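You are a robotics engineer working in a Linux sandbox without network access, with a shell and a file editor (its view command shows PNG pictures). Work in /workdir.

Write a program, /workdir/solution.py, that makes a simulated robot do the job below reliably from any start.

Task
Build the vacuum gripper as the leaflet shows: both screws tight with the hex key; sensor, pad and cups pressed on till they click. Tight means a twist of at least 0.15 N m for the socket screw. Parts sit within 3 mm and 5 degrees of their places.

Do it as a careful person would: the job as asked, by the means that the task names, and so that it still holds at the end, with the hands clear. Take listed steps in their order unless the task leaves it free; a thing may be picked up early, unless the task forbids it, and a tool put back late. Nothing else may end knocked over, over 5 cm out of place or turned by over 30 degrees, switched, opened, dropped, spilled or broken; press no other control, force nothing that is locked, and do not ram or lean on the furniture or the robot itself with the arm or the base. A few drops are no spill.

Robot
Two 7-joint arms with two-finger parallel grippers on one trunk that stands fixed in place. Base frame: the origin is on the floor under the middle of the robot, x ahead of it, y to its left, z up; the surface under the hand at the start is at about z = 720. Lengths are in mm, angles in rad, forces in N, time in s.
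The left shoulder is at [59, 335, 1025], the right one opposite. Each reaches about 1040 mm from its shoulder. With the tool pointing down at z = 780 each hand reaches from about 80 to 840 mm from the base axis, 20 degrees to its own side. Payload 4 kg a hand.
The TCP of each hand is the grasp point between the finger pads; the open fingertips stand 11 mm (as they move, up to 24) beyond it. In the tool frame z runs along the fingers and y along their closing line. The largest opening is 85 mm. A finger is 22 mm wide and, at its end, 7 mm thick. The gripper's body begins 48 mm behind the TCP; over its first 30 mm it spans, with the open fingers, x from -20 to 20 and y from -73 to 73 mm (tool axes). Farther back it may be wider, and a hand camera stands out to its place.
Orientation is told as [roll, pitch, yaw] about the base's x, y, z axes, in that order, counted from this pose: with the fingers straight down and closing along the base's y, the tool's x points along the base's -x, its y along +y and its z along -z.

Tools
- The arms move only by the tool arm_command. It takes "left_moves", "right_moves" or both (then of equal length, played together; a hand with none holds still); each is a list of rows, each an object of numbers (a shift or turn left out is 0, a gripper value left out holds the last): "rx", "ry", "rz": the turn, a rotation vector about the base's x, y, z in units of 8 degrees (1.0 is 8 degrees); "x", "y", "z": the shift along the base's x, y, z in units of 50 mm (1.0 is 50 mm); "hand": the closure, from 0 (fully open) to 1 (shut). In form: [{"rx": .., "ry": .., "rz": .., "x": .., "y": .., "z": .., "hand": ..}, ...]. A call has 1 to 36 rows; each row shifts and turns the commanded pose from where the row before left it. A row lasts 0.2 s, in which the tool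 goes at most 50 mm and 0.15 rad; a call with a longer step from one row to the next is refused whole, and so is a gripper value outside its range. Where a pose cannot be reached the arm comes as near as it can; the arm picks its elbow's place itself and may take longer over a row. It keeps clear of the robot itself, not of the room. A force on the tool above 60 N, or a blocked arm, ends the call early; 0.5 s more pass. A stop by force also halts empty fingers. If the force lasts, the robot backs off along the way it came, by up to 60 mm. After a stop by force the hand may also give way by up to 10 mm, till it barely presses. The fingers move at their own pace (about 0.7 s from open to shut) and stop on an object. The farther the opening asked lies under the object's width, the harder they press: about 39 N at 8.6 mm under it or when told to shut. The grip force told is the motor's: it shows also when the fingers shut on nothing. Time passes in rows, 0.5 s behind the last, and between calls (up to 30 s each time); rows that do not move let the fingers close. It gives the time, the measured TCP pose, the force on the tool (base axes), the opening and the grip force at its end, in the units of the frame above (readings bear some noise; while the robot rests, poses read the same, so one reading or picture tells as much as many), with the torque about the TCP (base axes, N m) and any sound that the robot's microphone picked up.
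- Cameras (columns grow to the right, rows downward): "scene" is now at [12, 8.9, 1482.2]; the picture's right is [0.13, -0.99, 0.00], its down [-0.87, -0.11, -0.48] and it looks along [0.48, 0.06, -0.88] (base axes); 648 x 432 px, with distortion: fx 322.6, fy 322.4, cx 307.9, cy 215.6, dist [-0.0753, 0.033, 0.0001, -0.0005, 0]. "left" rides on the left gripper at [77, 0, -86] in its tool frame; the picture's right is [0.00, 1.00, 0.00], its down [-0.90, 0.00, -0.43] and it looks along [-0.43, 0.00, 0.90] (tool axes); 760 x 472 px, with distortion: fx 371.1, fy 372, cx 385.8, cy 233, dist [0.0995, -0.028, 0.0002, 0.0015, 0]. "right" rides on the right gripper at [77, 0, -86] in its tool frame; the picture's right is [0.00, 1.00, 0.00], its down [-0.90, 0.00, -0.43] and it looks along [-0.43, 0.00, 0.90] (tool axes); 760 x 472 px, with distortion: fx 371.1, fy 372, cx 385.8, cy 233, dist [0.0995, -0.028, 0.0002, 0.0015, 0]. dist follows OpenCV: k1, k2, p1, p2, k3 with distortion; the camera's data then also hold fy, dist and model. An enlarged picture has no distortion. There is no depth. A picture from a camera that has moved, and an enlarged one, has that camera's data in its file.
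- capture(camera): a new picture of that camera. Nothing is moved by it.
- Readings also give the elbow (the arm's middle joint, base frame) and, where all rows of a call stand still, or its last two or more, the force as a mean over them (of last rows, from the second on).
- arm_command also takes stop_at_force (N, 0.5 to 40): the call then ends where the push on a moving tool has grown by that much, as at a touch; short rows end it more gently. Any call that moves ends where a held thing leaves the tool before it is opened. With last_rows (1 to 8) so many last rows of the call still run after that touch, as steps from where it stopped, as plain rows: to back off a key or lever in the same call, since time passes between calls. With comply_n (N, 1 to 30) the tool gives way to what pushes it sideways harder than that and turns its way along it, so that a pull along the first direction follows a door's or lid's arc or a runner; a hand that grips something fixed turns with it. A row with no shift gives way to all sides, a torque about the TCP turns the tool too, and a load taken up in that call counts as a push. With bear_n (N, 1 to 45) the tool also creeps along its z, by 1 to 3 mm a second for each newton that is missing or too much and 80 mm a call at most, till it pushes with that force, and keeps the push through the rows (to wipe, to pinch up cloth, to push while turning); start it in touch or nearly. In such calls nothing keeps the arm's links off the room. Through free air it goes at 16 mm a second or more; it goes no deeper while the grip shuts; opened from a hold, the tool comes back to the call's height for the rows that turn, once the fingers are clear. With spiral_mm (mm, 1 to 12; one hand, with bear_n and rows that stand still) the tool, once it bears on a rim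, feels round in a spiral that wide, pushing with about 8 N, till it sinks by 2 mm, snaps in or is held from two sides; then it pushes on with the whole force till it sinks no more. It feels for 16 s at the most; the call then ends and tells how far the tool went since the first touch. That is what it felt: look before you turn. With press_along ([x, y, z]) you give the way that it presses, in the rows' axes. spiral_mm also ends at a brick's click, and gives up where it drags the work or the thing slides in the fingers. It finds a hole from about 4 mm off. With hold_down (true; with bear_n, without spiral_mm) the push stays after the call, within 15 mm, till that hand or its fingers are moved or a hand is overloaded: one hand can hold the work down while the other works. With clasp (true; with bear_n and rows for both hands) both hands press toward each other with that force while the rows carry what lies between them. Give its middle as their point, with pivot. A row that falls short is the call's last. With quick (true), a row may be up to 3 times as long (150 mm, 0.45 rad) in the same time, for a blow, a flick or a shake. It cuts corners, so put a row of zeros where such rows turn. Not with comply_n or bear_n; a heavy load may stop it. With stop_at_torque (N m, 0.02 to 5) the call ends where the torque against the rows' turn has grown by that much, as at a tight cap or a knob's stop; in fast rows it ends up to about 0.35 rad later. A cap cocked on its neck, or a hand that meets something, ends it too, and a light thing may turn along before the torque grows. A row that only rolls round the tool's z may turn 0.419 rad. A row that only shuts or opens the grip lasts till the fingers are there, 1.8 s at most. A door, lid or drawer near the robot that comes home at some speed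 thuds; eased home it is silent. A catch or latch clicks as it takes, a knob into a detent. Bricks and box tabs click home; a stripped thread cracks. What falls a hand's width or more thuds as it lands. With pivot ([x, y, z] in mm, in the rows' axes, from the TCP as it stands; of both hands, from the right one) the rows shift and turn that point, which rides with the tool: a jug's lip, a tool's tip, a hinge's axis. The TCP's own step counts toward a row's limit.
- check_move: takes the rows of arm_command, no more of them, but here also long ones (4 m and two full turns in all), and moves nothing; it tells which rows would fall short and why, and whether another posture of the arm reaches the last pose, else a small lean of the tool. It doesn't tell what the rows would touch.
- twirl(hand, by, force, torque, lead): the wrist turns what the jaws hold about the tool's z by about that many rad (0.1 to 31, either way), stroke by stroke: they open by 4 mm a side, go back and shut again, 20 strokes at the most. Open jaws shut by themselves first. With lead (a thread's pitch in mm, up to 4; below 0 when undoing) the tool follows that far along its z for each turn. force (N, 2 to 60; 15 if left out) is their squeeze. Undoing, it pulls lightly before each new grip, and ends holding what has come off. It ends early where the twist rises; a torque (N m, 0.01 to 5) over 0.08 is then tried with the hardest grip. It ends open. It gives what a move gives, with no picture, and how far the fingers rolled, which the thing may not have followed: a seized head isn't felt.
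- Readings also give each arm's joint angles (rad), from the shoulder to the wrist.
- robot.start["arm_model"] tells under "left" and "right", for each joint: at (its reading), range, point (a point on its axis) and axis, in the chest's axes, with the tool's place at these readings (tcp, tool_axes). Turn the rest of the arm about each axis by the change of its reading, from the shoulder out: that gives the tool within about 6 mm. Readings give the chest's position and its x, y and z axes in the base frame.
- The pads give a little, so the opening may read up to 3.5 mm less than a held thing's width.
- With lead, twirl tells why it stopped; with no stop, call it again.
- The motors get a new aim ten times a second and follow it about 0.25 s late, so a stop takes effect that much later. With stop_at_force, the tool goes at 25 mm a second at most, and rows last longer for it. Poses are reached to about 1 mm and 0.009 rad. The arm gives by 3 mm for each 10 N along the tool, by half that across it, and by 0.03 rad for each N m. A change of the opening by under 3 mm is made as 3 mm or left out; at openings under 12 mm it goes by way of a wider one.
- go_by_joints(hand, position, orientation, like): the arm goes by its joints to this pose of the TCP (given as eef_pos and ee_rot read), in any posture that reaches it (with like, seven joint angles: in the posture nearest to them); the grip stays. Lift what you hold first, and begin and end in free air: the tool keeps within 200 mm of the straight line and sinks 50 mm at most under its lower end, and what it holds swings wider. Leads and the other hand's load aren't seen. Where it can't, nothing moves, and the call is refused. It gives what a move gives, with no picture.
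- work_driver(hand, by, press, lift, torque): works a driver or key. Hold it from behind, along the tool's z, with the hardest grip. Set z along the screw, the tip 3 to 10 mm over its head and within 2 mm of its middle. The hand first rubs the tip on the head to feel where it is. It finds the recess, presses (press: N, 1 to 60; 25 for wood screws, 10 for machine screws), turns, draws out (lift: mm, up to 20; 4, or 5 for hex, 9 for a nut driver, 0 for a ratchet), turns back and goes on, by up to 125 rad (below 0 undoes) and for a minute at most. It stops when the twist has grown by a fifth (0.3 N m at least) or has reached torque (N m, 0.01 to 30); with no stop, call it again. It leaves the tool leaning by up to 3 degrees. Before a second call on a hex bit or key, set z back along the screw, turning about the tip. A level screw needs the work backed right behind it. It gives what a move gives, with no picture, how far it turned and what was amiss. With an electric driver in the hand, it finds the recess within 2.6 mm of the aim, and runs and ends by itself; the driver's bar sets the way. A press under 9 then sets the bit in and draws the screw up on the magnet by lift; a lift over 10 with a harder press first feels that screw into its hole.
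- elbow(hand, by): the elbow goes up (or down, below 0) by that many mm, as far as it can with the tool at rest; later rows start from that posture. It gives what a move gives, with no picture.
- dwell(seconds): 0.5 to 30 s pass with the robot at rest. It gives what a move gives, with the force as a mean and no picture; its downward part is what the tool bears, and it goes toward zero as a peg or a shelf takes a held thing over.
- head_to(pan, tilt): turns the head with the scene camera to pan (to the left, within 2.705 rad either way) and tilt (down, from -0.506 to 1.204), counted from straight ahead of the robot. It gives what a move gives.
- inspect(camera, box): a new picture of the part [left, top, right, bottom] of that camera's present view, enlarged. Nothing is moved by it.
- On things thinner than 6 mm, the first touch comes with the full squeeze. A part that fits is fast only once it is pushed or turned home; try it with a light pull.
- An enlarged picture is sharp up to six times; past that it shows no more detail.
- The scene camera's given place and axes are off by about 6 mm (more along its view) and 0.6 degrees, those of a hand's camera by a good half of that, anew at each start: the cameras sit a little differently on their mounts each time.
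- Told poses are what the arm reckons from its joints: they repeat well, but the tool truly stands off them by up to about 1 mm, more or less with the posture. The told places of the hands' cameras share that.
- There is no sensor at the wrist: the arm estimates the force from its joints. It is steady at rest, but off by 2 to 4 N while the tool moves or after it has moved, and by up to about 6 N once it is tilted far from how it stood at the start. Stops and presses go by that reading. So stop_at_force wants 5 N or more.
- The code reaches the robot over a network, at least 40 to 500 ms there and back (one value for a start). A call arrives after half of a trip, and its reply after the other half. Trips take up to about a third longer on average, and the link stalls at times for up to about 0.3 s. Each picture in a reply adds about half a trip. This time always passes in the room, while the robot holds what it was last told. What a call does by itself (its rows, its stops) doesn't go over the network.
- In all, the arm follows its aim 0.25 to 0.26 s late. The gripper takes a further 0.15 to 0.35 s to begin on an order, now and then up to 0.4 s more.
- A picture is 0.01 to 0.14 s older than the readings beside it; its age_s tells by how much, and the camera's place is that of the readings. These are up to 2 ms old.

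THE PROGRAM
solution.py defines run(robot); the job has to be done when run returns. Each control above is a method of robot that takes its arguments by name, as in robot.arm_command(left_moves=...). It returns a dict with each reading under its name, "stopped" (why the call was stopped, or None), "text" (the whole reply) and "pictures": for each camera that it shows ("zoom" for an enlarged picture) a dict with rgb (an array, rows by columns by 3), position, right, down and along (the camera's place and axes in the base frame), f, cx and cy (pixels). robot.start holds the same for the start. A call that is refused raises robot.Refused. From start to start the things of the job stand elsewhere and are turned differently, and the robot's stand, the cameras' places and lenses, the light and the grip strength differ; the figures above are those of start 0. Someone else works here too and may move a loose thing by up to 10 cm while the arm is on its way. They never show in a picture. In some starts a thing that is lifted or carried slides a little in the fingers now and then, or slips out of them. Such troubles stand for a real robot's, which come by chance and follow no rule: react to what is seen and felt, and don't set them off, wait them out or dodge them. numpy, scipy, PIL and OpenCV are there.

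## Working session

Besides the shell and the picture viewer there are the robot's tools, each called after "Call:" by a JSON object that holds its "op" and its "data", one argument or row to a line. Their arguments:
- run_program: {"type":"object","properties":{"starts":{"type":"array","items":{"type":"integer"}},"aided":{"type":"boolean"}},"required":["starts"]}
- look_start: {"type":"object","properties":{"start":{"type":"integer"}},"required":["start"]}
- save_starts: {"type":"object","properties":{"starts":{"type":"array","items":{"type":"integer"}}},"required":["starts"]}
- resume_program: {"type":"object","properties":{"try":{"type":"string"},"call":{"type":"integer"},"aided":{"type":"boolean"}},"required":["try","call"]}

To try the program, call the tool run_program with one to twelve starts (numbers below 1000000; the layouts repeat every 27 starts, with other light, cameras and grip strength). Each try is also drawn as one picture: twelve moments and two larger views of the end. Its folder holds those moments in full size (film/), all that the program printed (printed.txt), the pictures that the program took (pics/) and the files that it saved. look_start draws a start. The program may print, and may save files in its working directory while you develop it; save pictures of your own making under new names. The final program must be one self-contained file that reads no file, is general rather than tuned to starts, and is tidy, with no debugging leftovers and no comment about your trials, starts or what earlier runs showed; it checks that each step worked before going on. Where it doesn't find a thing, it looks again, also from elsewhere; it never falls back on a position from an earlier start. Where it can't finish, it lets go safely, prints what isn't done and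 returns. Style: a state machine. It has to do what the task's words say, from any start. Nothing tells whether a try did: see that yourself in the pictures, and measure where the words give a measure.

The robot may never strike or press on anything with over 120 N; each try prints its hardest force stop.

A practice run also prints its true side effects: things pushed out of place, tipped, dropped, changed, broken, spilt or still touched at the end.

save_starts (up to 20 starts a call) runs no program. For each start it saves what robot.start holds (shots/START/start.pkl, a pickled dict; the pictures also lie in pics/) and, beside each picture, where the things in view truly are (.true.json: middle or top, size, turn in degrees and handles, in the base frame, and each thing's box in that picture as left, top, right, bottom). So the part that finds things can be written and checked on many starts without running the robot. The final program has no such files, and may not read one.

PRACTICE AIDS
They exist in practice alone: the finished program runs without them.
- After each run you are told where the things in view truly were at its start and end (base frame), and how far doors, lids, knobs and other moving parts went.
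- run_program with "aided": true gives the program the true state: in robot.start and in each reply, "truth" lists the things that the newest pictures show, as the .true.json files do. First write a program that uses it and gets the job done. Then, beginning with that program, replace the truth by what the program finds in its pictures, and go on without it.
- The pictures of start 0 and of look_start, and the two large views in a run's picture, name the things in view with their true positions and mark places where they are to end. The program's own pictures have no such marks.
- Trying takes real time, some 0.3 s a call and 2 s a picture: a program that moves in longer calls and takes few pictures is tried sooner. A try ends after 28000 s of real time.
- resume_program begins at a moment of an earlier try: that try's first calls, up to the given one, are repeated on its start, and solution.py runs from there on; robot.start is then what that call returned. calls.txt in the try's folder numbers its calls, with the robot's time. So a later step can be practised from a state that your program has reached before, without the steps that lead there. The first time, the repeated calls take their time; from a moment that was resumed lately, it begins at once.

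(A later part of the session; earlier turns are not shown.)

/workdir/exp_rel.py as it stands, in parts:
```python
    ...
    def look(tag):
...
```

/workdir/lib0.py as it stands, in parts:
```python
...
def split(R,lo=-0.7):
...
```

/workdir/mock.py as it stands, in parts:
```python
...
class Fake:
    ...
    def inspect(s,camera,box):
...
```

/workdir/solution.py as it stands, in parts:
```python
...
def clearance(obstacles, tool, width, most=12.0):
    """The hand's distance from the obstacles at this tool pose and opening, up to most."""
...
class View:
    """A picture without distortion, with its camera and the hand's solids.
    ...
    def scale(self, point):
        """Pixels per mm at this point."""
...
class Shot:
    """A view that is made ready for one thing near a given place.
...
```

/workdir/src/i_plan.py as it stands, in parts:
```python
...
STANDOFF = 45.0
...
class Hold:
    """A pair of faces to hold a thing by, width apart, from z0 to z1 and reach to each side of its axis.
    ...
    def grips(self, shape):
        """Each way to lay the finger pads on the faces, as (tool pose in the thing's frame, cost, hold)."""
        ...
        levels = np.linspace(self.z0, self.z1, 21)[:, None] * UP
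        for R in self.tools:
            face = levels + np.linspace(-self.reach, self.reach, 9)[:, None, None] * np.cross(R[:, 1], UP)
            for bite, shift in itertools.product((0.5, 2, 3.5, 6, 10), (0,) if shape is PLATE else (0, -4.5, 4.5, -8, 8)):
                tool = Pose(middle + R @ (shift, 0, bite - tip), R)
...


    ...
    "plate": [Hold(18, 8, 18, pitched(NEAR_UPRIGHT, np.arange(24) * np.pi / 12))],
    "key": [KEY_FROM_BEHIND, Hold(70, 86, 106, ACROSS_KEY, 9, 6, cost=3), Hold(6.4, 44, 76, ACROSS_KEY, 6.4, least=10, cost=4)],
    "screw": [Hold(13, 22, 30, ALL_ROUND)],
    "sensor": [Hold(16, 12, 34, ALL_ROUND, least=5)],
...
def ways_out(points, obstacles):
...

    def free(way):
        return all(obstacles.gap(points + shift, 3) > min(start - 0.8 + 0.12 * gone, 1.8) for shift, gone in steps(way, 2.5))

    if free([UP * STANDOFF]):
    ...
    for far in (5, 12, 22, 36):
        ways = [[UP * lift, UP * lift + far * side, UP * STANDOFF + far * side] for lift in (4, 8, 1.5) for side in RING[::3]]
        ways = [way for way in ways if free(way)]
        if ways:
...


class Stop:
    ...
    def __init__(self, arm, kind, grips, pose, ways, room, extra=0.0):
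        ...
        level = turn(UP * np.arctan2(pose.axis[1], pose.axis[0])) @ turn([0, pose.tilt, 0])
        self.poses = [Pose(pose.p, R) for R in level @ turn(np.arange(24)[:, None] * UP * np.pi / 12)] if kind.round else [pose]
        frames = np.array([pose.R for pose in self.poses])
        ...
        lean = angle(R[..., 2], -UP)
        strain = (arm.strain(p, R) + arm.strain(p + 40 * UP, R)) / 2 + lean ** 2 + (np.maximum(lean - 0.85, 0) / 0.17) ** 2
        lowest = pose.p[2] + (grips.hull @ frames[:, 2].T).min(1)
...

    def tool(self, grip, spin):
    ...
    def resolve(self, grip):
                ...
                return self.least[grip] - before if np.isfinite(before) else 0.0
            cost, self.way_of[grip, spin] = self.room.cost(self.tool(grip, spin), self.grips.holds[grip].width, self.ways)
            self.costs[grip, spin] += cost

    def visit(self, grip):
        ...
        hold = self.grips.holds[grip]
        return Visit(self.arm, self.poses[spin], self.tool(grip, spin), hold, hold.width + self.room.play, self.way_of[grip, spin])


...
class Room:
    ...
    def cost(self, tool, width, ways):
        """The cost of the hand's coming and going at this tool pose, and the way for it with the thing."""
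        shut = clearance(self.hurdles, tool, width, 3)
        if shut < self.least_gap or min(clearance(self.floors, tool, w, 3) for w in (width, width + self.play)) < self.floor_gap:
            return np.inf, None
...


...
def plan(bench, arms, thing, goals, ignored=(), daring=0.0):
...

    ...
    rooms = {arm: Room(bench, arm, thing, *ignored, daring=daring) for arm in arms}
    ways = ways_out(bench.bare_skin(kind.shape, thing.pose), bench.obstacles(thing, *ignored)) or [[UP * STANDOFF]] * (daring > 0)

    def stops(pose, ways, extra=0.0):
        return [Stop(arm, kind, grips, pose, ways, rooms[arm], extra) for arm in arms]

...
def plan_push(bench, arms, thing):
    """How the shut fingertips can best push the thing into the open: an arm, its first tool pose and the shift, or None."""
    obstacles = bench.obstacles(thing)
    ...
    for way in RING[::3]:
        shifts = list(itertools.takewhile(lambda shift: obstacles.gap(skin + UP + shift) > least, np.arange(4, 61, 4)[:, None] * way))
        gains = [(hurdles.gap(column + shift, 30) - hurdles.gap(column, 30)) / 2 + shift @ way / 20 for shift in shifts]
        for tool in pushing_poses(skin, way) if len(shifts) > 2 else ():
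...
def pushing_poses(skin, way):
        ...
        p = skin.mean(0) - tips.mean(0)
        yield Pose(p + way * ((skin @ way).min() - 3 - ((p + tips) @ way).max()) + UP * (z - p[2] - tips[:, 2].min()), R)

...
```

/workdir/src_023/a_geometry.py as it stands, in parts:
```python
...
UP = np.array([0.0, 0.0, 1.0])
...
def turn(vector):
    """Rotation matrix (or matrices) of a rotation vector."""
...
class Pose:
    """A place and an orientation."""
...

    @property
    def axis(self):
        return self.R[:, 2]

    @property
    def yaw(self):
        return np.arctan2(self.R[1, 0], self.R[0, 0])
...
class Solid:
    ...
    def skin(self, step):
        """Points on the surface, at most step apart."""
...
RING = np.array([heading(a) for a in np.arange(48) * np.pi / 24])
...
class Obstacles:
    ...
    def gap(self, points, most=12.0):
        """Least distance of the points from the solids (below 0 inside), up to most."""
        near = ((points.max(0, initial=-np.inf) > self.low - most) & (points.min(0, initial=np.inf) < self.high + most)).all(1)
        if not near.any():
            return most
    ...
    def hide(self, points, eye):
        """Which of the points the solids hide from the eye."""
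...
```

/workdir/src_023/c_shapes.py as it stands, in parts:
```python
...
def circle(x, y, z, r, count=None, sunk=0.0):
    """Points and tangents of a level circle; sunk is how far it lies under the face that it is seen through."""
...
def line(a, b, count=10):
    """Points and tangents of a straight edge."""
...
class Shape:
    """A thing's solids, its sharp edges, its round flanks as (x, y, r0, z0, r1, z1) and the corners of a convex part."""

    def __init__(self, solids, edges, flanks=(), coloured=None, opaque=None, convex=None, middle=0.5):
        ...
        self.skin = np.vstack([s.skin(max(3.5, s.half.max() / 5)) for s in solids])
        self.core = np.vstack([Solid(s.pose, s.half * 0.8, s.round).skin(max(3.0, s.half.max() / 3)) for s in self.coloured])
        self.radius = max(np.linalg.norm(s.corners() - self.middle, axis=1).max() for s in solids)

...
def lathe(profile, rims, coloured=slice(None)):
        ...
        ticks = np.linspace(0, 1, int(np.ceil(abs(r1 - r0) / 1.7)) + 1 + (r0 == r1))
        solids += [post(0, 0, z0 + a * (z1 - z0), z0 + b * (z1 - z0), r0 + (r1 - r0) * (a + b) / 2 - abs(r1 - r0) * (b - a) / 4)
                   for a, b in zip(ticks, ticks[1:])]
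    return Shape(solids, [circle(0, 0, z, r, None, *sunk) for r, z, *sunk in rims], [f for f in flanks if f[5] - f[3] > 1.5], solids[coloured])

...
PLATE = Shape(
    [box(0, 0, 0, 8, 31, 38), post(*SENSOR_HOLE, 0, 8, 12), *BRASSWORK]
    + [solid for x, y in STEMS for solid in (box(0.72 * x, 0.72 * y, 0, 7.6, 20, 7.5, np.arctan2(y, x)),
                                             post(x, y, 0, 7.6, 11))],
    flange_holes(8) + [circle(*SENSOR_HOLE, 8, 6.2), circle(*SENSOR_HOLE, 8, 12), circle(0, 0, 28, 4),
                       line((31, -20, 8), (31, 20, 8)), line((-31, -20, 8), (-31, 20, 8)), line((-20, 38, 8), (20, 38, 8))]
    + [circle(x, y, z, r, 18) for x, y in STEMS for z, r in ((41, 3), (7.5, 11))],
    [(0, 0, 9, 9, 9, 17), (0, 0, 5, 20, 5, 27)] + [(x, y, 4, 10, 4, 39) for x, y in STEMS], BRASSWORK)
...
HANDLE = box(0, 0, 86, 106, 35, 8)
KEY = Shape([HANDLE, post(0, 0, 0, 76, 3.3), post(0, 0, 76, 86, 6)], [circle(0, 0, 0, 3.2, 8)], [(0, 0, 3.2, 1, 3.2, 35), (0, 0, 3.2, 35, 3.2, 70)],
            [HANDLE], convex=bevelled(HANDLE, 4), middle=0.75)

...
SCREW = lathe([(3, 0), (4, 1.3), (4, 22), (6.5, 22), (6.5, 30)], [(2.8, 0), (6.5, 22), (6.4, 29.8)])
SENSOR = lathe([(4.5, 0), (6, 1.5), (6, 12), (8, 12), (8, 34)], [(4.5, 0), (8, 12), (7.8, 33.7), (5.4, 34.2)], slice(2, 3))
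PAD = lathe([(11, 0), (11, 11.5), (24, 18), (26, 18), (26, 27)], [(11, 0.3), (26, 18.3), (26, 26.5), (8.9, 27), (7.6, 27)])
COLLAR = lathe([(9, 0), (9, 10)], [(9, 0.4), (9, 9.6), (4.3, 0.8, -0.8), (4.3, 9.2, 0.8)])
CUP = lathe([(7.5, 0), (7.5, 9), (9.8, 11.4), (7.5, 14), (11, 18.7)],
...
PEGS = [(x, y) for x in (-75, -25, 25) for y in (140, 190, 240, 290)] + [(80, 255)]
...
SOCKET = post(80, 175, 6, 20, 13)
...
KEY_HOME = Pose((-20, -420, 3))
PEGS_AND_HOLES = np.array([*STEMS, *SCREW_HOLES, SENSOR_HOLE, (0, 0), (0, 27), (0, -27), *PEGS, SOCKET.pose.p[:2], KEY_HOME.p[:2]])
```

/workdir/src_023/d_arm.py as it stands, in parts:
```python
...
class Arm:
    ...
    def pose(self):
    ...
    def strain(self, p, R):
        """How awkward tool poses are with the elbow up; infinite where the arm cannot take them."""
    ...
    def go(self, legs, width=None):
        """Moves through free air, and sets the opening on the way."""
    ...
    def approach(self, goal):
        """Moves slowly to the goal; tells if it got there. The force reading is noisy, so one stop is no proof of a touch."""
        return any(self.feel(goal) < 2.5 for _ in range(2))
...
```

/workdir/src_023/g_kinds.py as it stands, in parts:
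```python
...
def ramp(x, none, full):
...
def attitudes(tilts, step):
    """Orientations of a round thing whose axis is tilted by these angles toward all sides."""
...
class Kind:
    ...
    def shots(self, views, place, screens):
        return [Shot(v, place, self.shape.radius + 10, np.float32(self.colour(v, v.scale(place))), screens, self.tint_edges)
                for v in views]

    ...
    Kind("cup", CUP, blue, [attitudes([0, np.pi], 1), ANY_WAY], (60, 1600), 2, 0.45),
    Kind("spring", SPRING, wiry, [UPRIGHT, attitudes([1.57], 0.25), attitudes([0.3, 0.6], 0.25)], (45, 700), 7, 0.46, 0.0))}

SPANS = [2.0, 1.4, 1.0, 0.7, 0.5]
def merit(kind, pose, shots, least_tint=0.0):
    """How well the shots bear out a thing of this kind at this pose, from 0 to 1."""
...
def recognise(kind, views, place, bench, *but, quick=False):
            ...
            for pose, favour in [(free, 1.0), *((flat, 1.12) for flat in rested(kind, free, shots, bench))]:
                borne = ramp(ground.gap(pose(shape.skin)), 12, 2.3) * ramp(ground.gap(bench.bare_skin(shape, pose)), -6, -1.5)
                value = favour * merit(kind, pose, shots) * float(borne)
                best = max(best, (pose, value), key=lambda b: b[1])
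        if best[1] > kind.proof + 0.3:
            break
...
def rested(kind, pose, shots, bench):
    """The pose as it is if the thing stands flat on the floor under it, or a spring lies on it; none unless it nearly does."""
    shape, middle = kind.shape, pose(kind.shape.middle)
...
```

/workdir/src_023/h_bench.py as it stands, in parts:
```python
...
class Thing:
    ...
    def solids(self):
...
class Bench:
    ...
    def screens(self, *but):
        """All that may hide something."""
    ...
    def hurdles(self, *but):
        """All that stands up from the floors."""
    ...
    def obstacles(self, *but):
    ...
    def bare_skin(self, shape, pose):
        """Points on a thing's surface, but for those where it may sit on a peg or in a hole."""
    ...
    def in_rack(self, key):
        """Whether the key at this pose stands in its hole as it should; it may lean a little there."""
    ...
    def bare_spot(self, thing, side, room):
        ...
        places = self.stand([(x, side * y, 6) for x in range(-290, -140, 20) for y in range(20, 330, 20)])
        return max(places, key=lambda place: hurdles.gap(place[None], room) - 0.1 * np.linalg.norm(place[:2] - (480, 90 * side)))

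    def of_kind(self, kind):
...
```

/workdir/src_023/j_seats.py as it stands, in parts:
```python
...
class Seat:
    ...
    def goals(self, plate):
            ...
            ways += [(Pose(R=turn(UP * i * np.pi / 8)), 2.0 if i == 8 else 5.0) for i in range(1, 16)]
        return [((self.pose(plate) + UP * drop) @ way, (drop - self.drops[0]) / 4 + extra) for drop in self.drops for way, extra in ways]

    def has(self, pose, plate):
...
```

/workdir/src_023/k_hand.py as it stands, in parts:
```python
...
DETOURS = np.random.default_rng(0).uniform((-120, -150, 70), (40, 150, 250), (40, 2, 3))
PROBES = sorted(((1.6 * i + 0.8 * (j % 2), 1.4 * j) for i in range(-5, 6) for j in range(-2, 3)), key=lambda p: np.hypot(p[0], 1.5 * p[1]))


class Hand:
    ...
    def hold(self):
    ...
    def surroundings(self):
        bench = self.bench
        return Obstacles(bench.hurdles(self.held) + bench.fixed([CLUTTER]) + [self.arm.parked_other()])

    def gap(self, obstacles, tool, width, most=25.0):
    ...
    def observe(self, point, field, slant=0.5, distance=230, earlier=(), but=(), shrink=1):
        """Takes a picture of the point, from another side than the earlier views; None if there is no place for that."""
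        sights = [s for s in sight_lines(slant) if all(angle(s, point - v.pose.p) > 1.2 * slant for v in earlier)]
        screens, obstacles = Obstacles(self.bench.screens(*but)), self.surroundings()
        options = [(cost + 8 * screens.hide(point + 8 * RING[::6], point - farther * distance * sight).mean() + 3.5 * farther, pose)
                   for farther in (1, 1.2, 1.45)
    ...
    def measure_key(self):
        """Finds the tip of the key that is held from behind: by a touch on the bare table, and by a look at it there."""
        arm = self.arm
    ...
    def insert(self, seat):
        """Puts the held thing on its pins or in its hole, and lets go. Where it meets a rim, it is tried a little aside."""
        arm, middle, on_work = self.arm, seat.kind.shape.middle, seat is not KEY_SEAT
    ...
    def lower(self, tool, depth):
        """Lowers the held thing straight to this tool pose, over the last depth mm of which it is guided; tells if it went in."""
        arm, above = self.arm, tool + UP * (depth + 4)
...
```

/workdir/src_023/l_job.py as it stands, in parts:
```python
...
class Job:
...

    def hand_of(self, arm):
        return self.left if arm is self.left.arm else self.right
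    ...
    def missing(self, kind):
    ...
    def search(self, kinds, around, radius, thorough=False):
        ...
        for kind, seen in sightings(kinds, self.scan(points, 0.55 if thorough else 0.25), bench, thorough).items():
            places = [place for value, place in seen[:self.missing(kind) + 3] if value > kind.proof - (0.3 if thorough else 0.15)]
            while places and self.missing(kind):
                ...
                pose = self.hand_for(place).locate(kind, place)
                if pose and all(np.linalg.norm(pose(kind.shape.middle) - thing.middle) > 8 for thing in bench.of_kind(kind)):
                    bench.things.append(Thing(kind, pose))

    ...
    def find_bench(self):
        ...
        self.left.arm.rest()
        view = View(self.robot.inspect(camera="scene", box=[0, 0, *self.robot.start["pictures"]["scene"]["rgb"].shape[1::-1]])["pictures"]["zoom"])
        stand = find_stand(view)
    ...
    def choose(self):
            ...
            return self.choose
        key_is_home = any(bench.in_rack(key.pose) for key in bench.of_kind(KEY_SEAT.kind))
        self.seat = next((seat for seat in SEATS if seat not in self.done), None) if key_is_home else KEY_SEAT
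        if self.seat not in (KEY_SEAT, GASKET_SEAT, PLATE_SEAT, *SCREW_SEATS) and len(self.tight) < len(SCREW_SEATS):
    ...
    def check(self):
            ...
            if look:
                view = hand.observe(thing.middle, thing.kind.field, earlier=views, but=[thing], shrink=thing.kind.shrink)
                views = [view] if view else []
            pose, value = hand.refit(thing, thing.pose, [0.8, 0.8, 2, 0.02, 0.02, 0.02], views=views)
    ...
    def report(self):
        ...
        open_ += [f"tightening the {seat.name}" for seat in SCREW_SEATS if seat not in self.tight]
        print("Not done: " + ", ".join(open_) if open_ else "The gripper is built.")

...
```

```bash
cd /workdir && cat > t40.py <<'E'
from sub import sub
A,C,D,G,H,I,J,K,L='a_geometry.py c_shapes.py d_arm.py g_kinds.py h_bench.py i_plan.py j_seats.py k_hand.py l_job.py'.split()
sub(A,'''        near = ((points.max(0, initial=-np.inf) > self.low - most) & (points.min(0, initial=np.inf) < self.high + most)).all(1)
''','''        low, high = points.min(0, initial=np.inf), points.max(0, initial=-np.inf)
        near = ((high > self.low - most) & (low < self.high + most)).all(1)
''')
sub(C,'''"""A thing's solids, its sharp edges, its round flanks as (x, y, r0, z0, r1, z1) and the corners of a convex part."""''',
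      '''"""A thing's solids, sharp edges, round flanks as (x, y, r0, z0, r1, z1) and the corners of a convex part."""''')
sub(C,'''.skin(max(3.0, s.half.max() / 3)) for s in self.coloured])''','''.skin(max(3.0, s.half.max() / 3))
                               for s in self.coloured])''')
sub(C,'''z0 + b * (z1 - z0), r0 + (r1 - r0) * (a + b) / 2''','''z0 + b * (z1 - z0),
                        r0 + (r1 - r0) * (a + b) / 2''')
sub(C,'''    return Shape(solids, [circle(0, 0, z, r, None, *sunk) for r, z, *sunk in rims], [f for f in flanks if f[5] - f[3] > 1.5], solids[coloured])''',
'''    edges = [circle(0, 0, z, r, None, *sunk) for r, z, *sunk in rims]
    return Shape(solids, edges, [f for f in flanks if f[5] - f[3] > 1.5], solids[coloured])''')
sub(C,'''line((-31, -20, 8), (-31, 20, 8)), line((-20, 38, 8), (20, 38, 8))]''','''line((-31, -20, 8), (-31, 20, 8)),
                       line((-20, 38, 8), (20, 38, 8))]''')
sub(C,'''[circle(0, 0, 0, 3.2, 8)], [(0, 0, 3.2, 1, 3.2, 35), (0, 0, 3.2, 35, 3.2, 70)],
            [HANDLE], convex''','''[circle(0, 0, 0, 3.2, 8)],
            [(0, 0, 3.2, 1, 3.2, 35), (0, 0, 3.2, 35, 3.2, 70)], [HANDLE], convex''')
sub(C,'''(8, 34)], [(4.5, 0), (8, 12)''','''(8, 34)],
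               [(4.5, 0), (8, 12)''')
sub(C,'''(26, 27)], [(11, 0.3)''','''(26, 27)],
            [(11, 0.3)''')
sub(C,'''(0, 27), (0, -27), *PEGS, SOCKET''','''(0, 27), (0, -27),
                           *PEGS, SOCKET''')
sub(D,'''"""Moves slowly to the goal; tells if it got there. The force reading is noisy, so one stop is no proof of a touch."""''',
      '''"""Moves slowly to the goal; tells if it got there. With the noisy force reading, one stop proves no touch."""''')
sub(G,'''        return [Shot(v, place, self.shape.radius + 10, np.float32(self.colour(v, v.scale(place))), screens, self.tint_edges)
''','''        radius = self.shape.radius + 10
        return [Shot(v, place, radius, np.float32(self.colour(v, v.scale(place))), screens, self.tint_edges)
''')
sub(G,'''attitudes([0.3, 0.6], 0.25)], (45, 700)''','''attitudes([0.3, 0.6], 0.25)],
         (45, 700)''')
sub(G,'''                borne = ramp(ground.gap(pose(shape.skin)), 12, 2.3) * ramp(ground.gap(bench.bare_skin(shape, pose)), -6, -1.5)
                value = favour * merit(kind, pose, shots) * float(borne)
''','''                borne = ramp(ground.gap(pose(shape.skin)), 12, 2.3)
                outside = ramp(ground.gap(bench.bare_skin(shape, pose)), -6, -1.5)
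                value = favour * merit(kind, pose, shots) * float(borne * outside)
''')
sub(G,'''"""The pose as it is if the thing stands flat on the floor under it, or a spring lies on it; none unless it nearly does."""''',
      '''"""The pose if the thing stands flat on its floor (or a spring lies on it); none unless it nearly does."""''')
sub(H,'''        return max(places, key=lambda place: hurdles.gap(place[None], room) - 0.1 * np.linalg.norm(place[:2] - (480, 90 * side)))''',
'''        handy = (480, 90 * side)
        return max(places, key=lambda place: hurdles.gap(place[None], room) - 0.1 * np.linalg.norm(place[:2] - handy))''')
sub(I,'''        for R in self.tools:
            face =''','''        shifts = (0,) if shape is PLATE else (0, -4.5, 4.5, -8, 8)
        for R in self.tools:
            face =''')
sub(I,'''(0.5, 2, 3.5, 6, 10), (0,) if shape is PLATE else (0, -4.5, 4.5, -8, 8)):''','''(0.5, 2, 3.5, 6, 10), shifts):''')
sub(I,'''9, 6, cost=3), Hold(6.4''','''9, 6, cost=3),
            Hold(6.4''')
sub(I,'''min(start - 0.8 + 0.12 * gone, 1.8) for shift''','''min(start - 0.8 + 0.12 * gone, 1.8)
                   for shift''')
sub(I,'''UP * STANDOFF + far * side] for lift''','''UP * STANDOFF + far * side]
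                for lift''')
sub(I,'''        self.poses = [Pose(pose.p, R) for R in level @ turn(np.arange(24)[:, None] * UP * np.pi / 12)] if kind.round else [pose]''',
'''        spins = level @ turn(np.arange(24)[:, None] * UP * np.pi / 12)
        self.poses = [Pose(pose.p, R) for R in spins] if kind.round else [pose]''')
sub(I,'''        strain = (arm.strain(p, R) + arm.strain(p + 40 * UP, R)) / 2 + lean ** 2 + (np.maximum(lean - 0.85, 0) / 0.17) ** 2''',
'''        strain = ((arm.strain(p, R) + arm.strain(p + 40 * UP, R)) / 2
                  + lean ** 2 + (np.maximum(lean - 0.85, 0) / 0.17) ** 2)''')
sub(I,'''            cost, self.way_of[grip, spin] = self.room.cost(self.tool(grip, spin), self.grips.holds[grip].width, self.ways)''',
'''            width = self.grips.holds[grip].width
            cost, self.way_of[grip, spin] = self.room.cost(self.tool(grip, spin), width, self.ways)''')
sub(I,'''hold, hold.width + self.room.play, self.way_of[grip, spin])''','''hold, hold.width + self.room.play,
                     self.way_of[grip, spin])''')
sub(I,'''        if shut < self.least_gap or min(clearance(self.floors, tool, w, 3) for w in (width, width + self.play)) < self.floor_gap:''',
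'''        if (shut < self.least_gap
                or min(clearance(self.floors, tool, w, 3) for w in (width, width + self.play)) < self.floor_gap):''')
sub(I,'''bench.obstacles(thing, *ignored)) or [[UP * STANDOFF]] * (daring > 0)''','''bench.obstacles(thing, *ignored))
    if daring and not ways:
        ways = [[UP * STANDOFF]]''')
sub(I,'''"""How the shut fingertips can best push the thing into the open: an arm, its first tool pose and the shift, or None."""''',
      '''"""How shut fingertips can best push the thing into the open: an arm, its first pose and the shift, or None."""''')
sub(I,'''> least, np.arange(4, 61, 4)[:, None] * way))''','''> least,
                                          np.arange(4, 61, 4)[:, None] * way))''')
sub(I,'''        yield Pose(p + way * ((skin @ way).min() - 3 - ((p + tips) @ way).max()) + UP * (z - p[2] - tips[:, 2].min()), R)''',
'''        behind = (skin @ way).min() - 3 - ((p + tips) @ way).max()
        yield Pose(p + way * behind + UP * (z - p[2] - tips[:, 2].min()), R)''')
sub(J,'''/ 4 + extra) for drop in''','''/ 4 + extra)
                for drop in''')
sub(K,'''for j in range(-2, 3)), key=''','''for j in range(-2, 3)),
                key=''')
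sub(K,'''"""Takes a picture of the point, from another side than the earlier views; None if there is no place for that."""''',
      '''"""Takes a picture of the point from another side than the earlier views; None if there is no room for it."""''')
sub(K,'''        options = [(cost + 8 * screens.hide(point + 8 * RING[::6], point - farther * distance * sight).mean() + 3.5 * farther, pose)''',
'''        rim = point + 8 * RING[::6]
        options = [(cost + 8 * screens.hide(rim, point - farther * distance * sight).mean() + 3.5 * farther, pose)''')
sub(K,'''"""Finds the tip of the key that is held from behind: by a touch on the bare table, and by a look at it there."""''',
      '''"""Finds the tip of the key that is held from behind, by a touch on the bare table and by a look."""''')
sub(K,'''"""Puts the held thing on its pins or in its hole, and lets go. Where it meets a rim, it is tried a little aside."""''',
      '''"""Puts the held thing on its pins or in its hole and lets go. If it meets a rim, it is tried just aside."""''')
sub(K,'''"""Lowers the held thing straight to this tool pose, over the last depth mm of which it is guided; tells if it went in."""''',
      '''"""Lowers the held thing straight to this tool pose, guided for the last depth mm; tells if it went in."""''')
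sub(L,'''            places = [place for value, place in seen[:self.missing(kind) + 3] if value > kind.proof - (0.3 if thorough else 0.15)]''',
'''            least = kind.proof - (0.3 if thorough else 0.15)
            places = [place for value, place in seen[:self.missing(kind) + 3] if value > least]''')
sub(L,'''- thing.middle) > 8 for thing in bench''','''- thing.middle) > 8
                                for thing in bench''')
sub(L,'''        bench = self.bench
        near = sorted((other for other in bench.things if other is not thing and not other.seat
                       and np.linalg.norm(other.middle - thing.middle) < 70 + other.kind.shape.radius + thing.kind.shape.radius),''',
'''        bench, reach = self.bench, 70 + thing.kind.shape.radius
        near = sorted((other for other in bench.things if other is not thing and not other.seat
                       and np.linalg.norm(other.middle - thing.middle) < reach + other.kind.shape.radius),''')
sub(L,'''        view = View(self.robot.inspect(camera="scene", box=[0, 0, *self.robot.start["pictures"]["scene"]["rgb"].shape[1::-1]])["pictures"]["zoom"])''',
'''        height, width = self.robot.start["pictures"]["scene"]["rgb"].shape[:2]
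        view = View(self.robot.inspect(camera="scene", box=[0, 0, width, height])["pictures"]["zoom"])''')
sub(L,'''earlier=views, but=[thing], shrink=thing''','''earlier=views, but=[thing],
                                    shrink=thing''')
# the report names the key too
sub(L,'''    def hand_of(self, arm):''','''    @property
    def key_is_home(self):
        keys = self.bench.of_kind(KEY_SEAT.kind) if self.bench else []
        return any(key.sure and self.bench.in_rack(key.pose) for key in keys)

    def hand_of(self, arm):''')
sub(L,'''        key_is_home = any(bench.in_rack(key.pose) for key in bench.of_kind(KEY_SEAT.kind))
        self.seat = next((seat for seat in SEATS if seat not in self.done), None) if key_is_home else KEY_SEAT''',
'''        self.seat = next((seat for seat in SEATS if seat not in self.done), None) if self.key_is_home else KEY_SEAT''')
sub(L,'''        print("Not done: "''','''        open_ += [] if self.key_is_home else ["making sure that the key is in its rack"]
        print("Not done: "''')
E
python3 t40.py && awk 'length>120 {print FILENAME":"FNR": "length}' src/*.py; cat src/*.py > solution.py; python3 -c "import solution"; python3 t17.py 3 12 2>&1 | cut -c1-200 | tail -8; timeout 450 python3 -u mock.py 016_start3 260 3 0.12 2>&1 | tail -8 | cut -c1-220
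```

```text
Traceback (most recent call last):
  File "/workdir/t17.py", line 25, in <module>
    for r in Pool(2).imap(one,[int(x) for x in sys.argv[1:]] or K): print(r,flush=True)
             ~~~~~~~~~~~~^^^^^^^^^^^^^^^^^^^^^^^^^^^^^^^^^^^^^^^^^
KeyError: 12
[79 433s] pick: the screw is not seen where it was
[117 433s] lay_down: the fingers have closed further on the part
[375 433s] pick: the collar is not seen where it was
[419 433s] pick: the collar is not seen where it was
[543 433s] The gripper is built.
```

```bash
cd /workdir && python3 t17.py 3 4 > v/new.txt 2>&1; mv src src_new; cp -r src_023 src; python3 t17.py 3 4 > v/old.txt 2>&1; rm -r src; mv src_new src; wc -l v/new.txt v/old.txt; diff <(sed -E 's/[0-9.]+s\b//g' v/old.txt) <(sed -E 's/[0-9.]+s\b//g' v/new.txt) | head -6 | cut -c1-250; head -3 v/new.txt | cut -c1-200; cmp <(cat src/*.py) solution.py && echo "solution is current"; cp -r src src_024
```

```text
  34 v/new.txt
  34 v/old.txt
  68 total
1,4c1,4
< 3 gasket from [ -71. -201.   16.] [3.1 tilt0 r lean0 tw-0.1 w1 -> r lean0 tw-0.4 z4.5] t0.5
< 3 plate from [  27. -144.   30.] [4.0 tilt7 r lean7 tw0.9 w1 -> r lean0 tw-1.5 z0.5] t3.7
< 3 screw at (21, 0) from [  59. -433.    5.] [11.1 tilt80 r lean10 tw0.1 w1 -> r lean9 tw0.6 z-38.2] [7.9 tilt81 l lean45 tw-1.0 w1 -> l lean36 tw0.7 z8.0] t4.3
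< 3 screw at (-21, 0) from [-106. -291.    6.] [10.5 tilt80 r lean1 tw-1.1 w1 -> r lean0 tw-1.0 z-38.2] [7.0 tilt81 l lean45 tw0.5 w1 -> l lean36 tw0.7 z5.0] t2.7
---
3 gasket from [ -71. -201.   16.] [3.1 tilt0 r lean0 tw-0.1 w1 -> r lean0 tw-0.4 z4.5] t0.4
3 plate from [  27. -144.   30.] [4.0 tilt7 r lean7 tw0.9 w1 -> r lean0 tw-1.5 z0.5] t6.0
3 screw at (21, 0) from [  59. -433.    5.] [11.1 tilt80 r lean10 tw0.1 w1 -> r lean9 tw0.6 z-38.2] [7.9 tilt81 l lean45 tw-1.0 w1 -> l lean36 tw0.7 z8.0] t6.4
solution is current
```

```bash
cd /workdir && diff <(sed -E 's/ t[0-9.]+$//' v/old.txt) <(sed -E 's/ t[0-9.]+$//' v/new.txt) && echo "plans identical apart from timing"
```

```text
17c17
< 3: 19 carries 21s
---
> 3: 19 carries 29s
34c34
< 4: 16 carries 33s
---
> 4: 16 carries 46s
```

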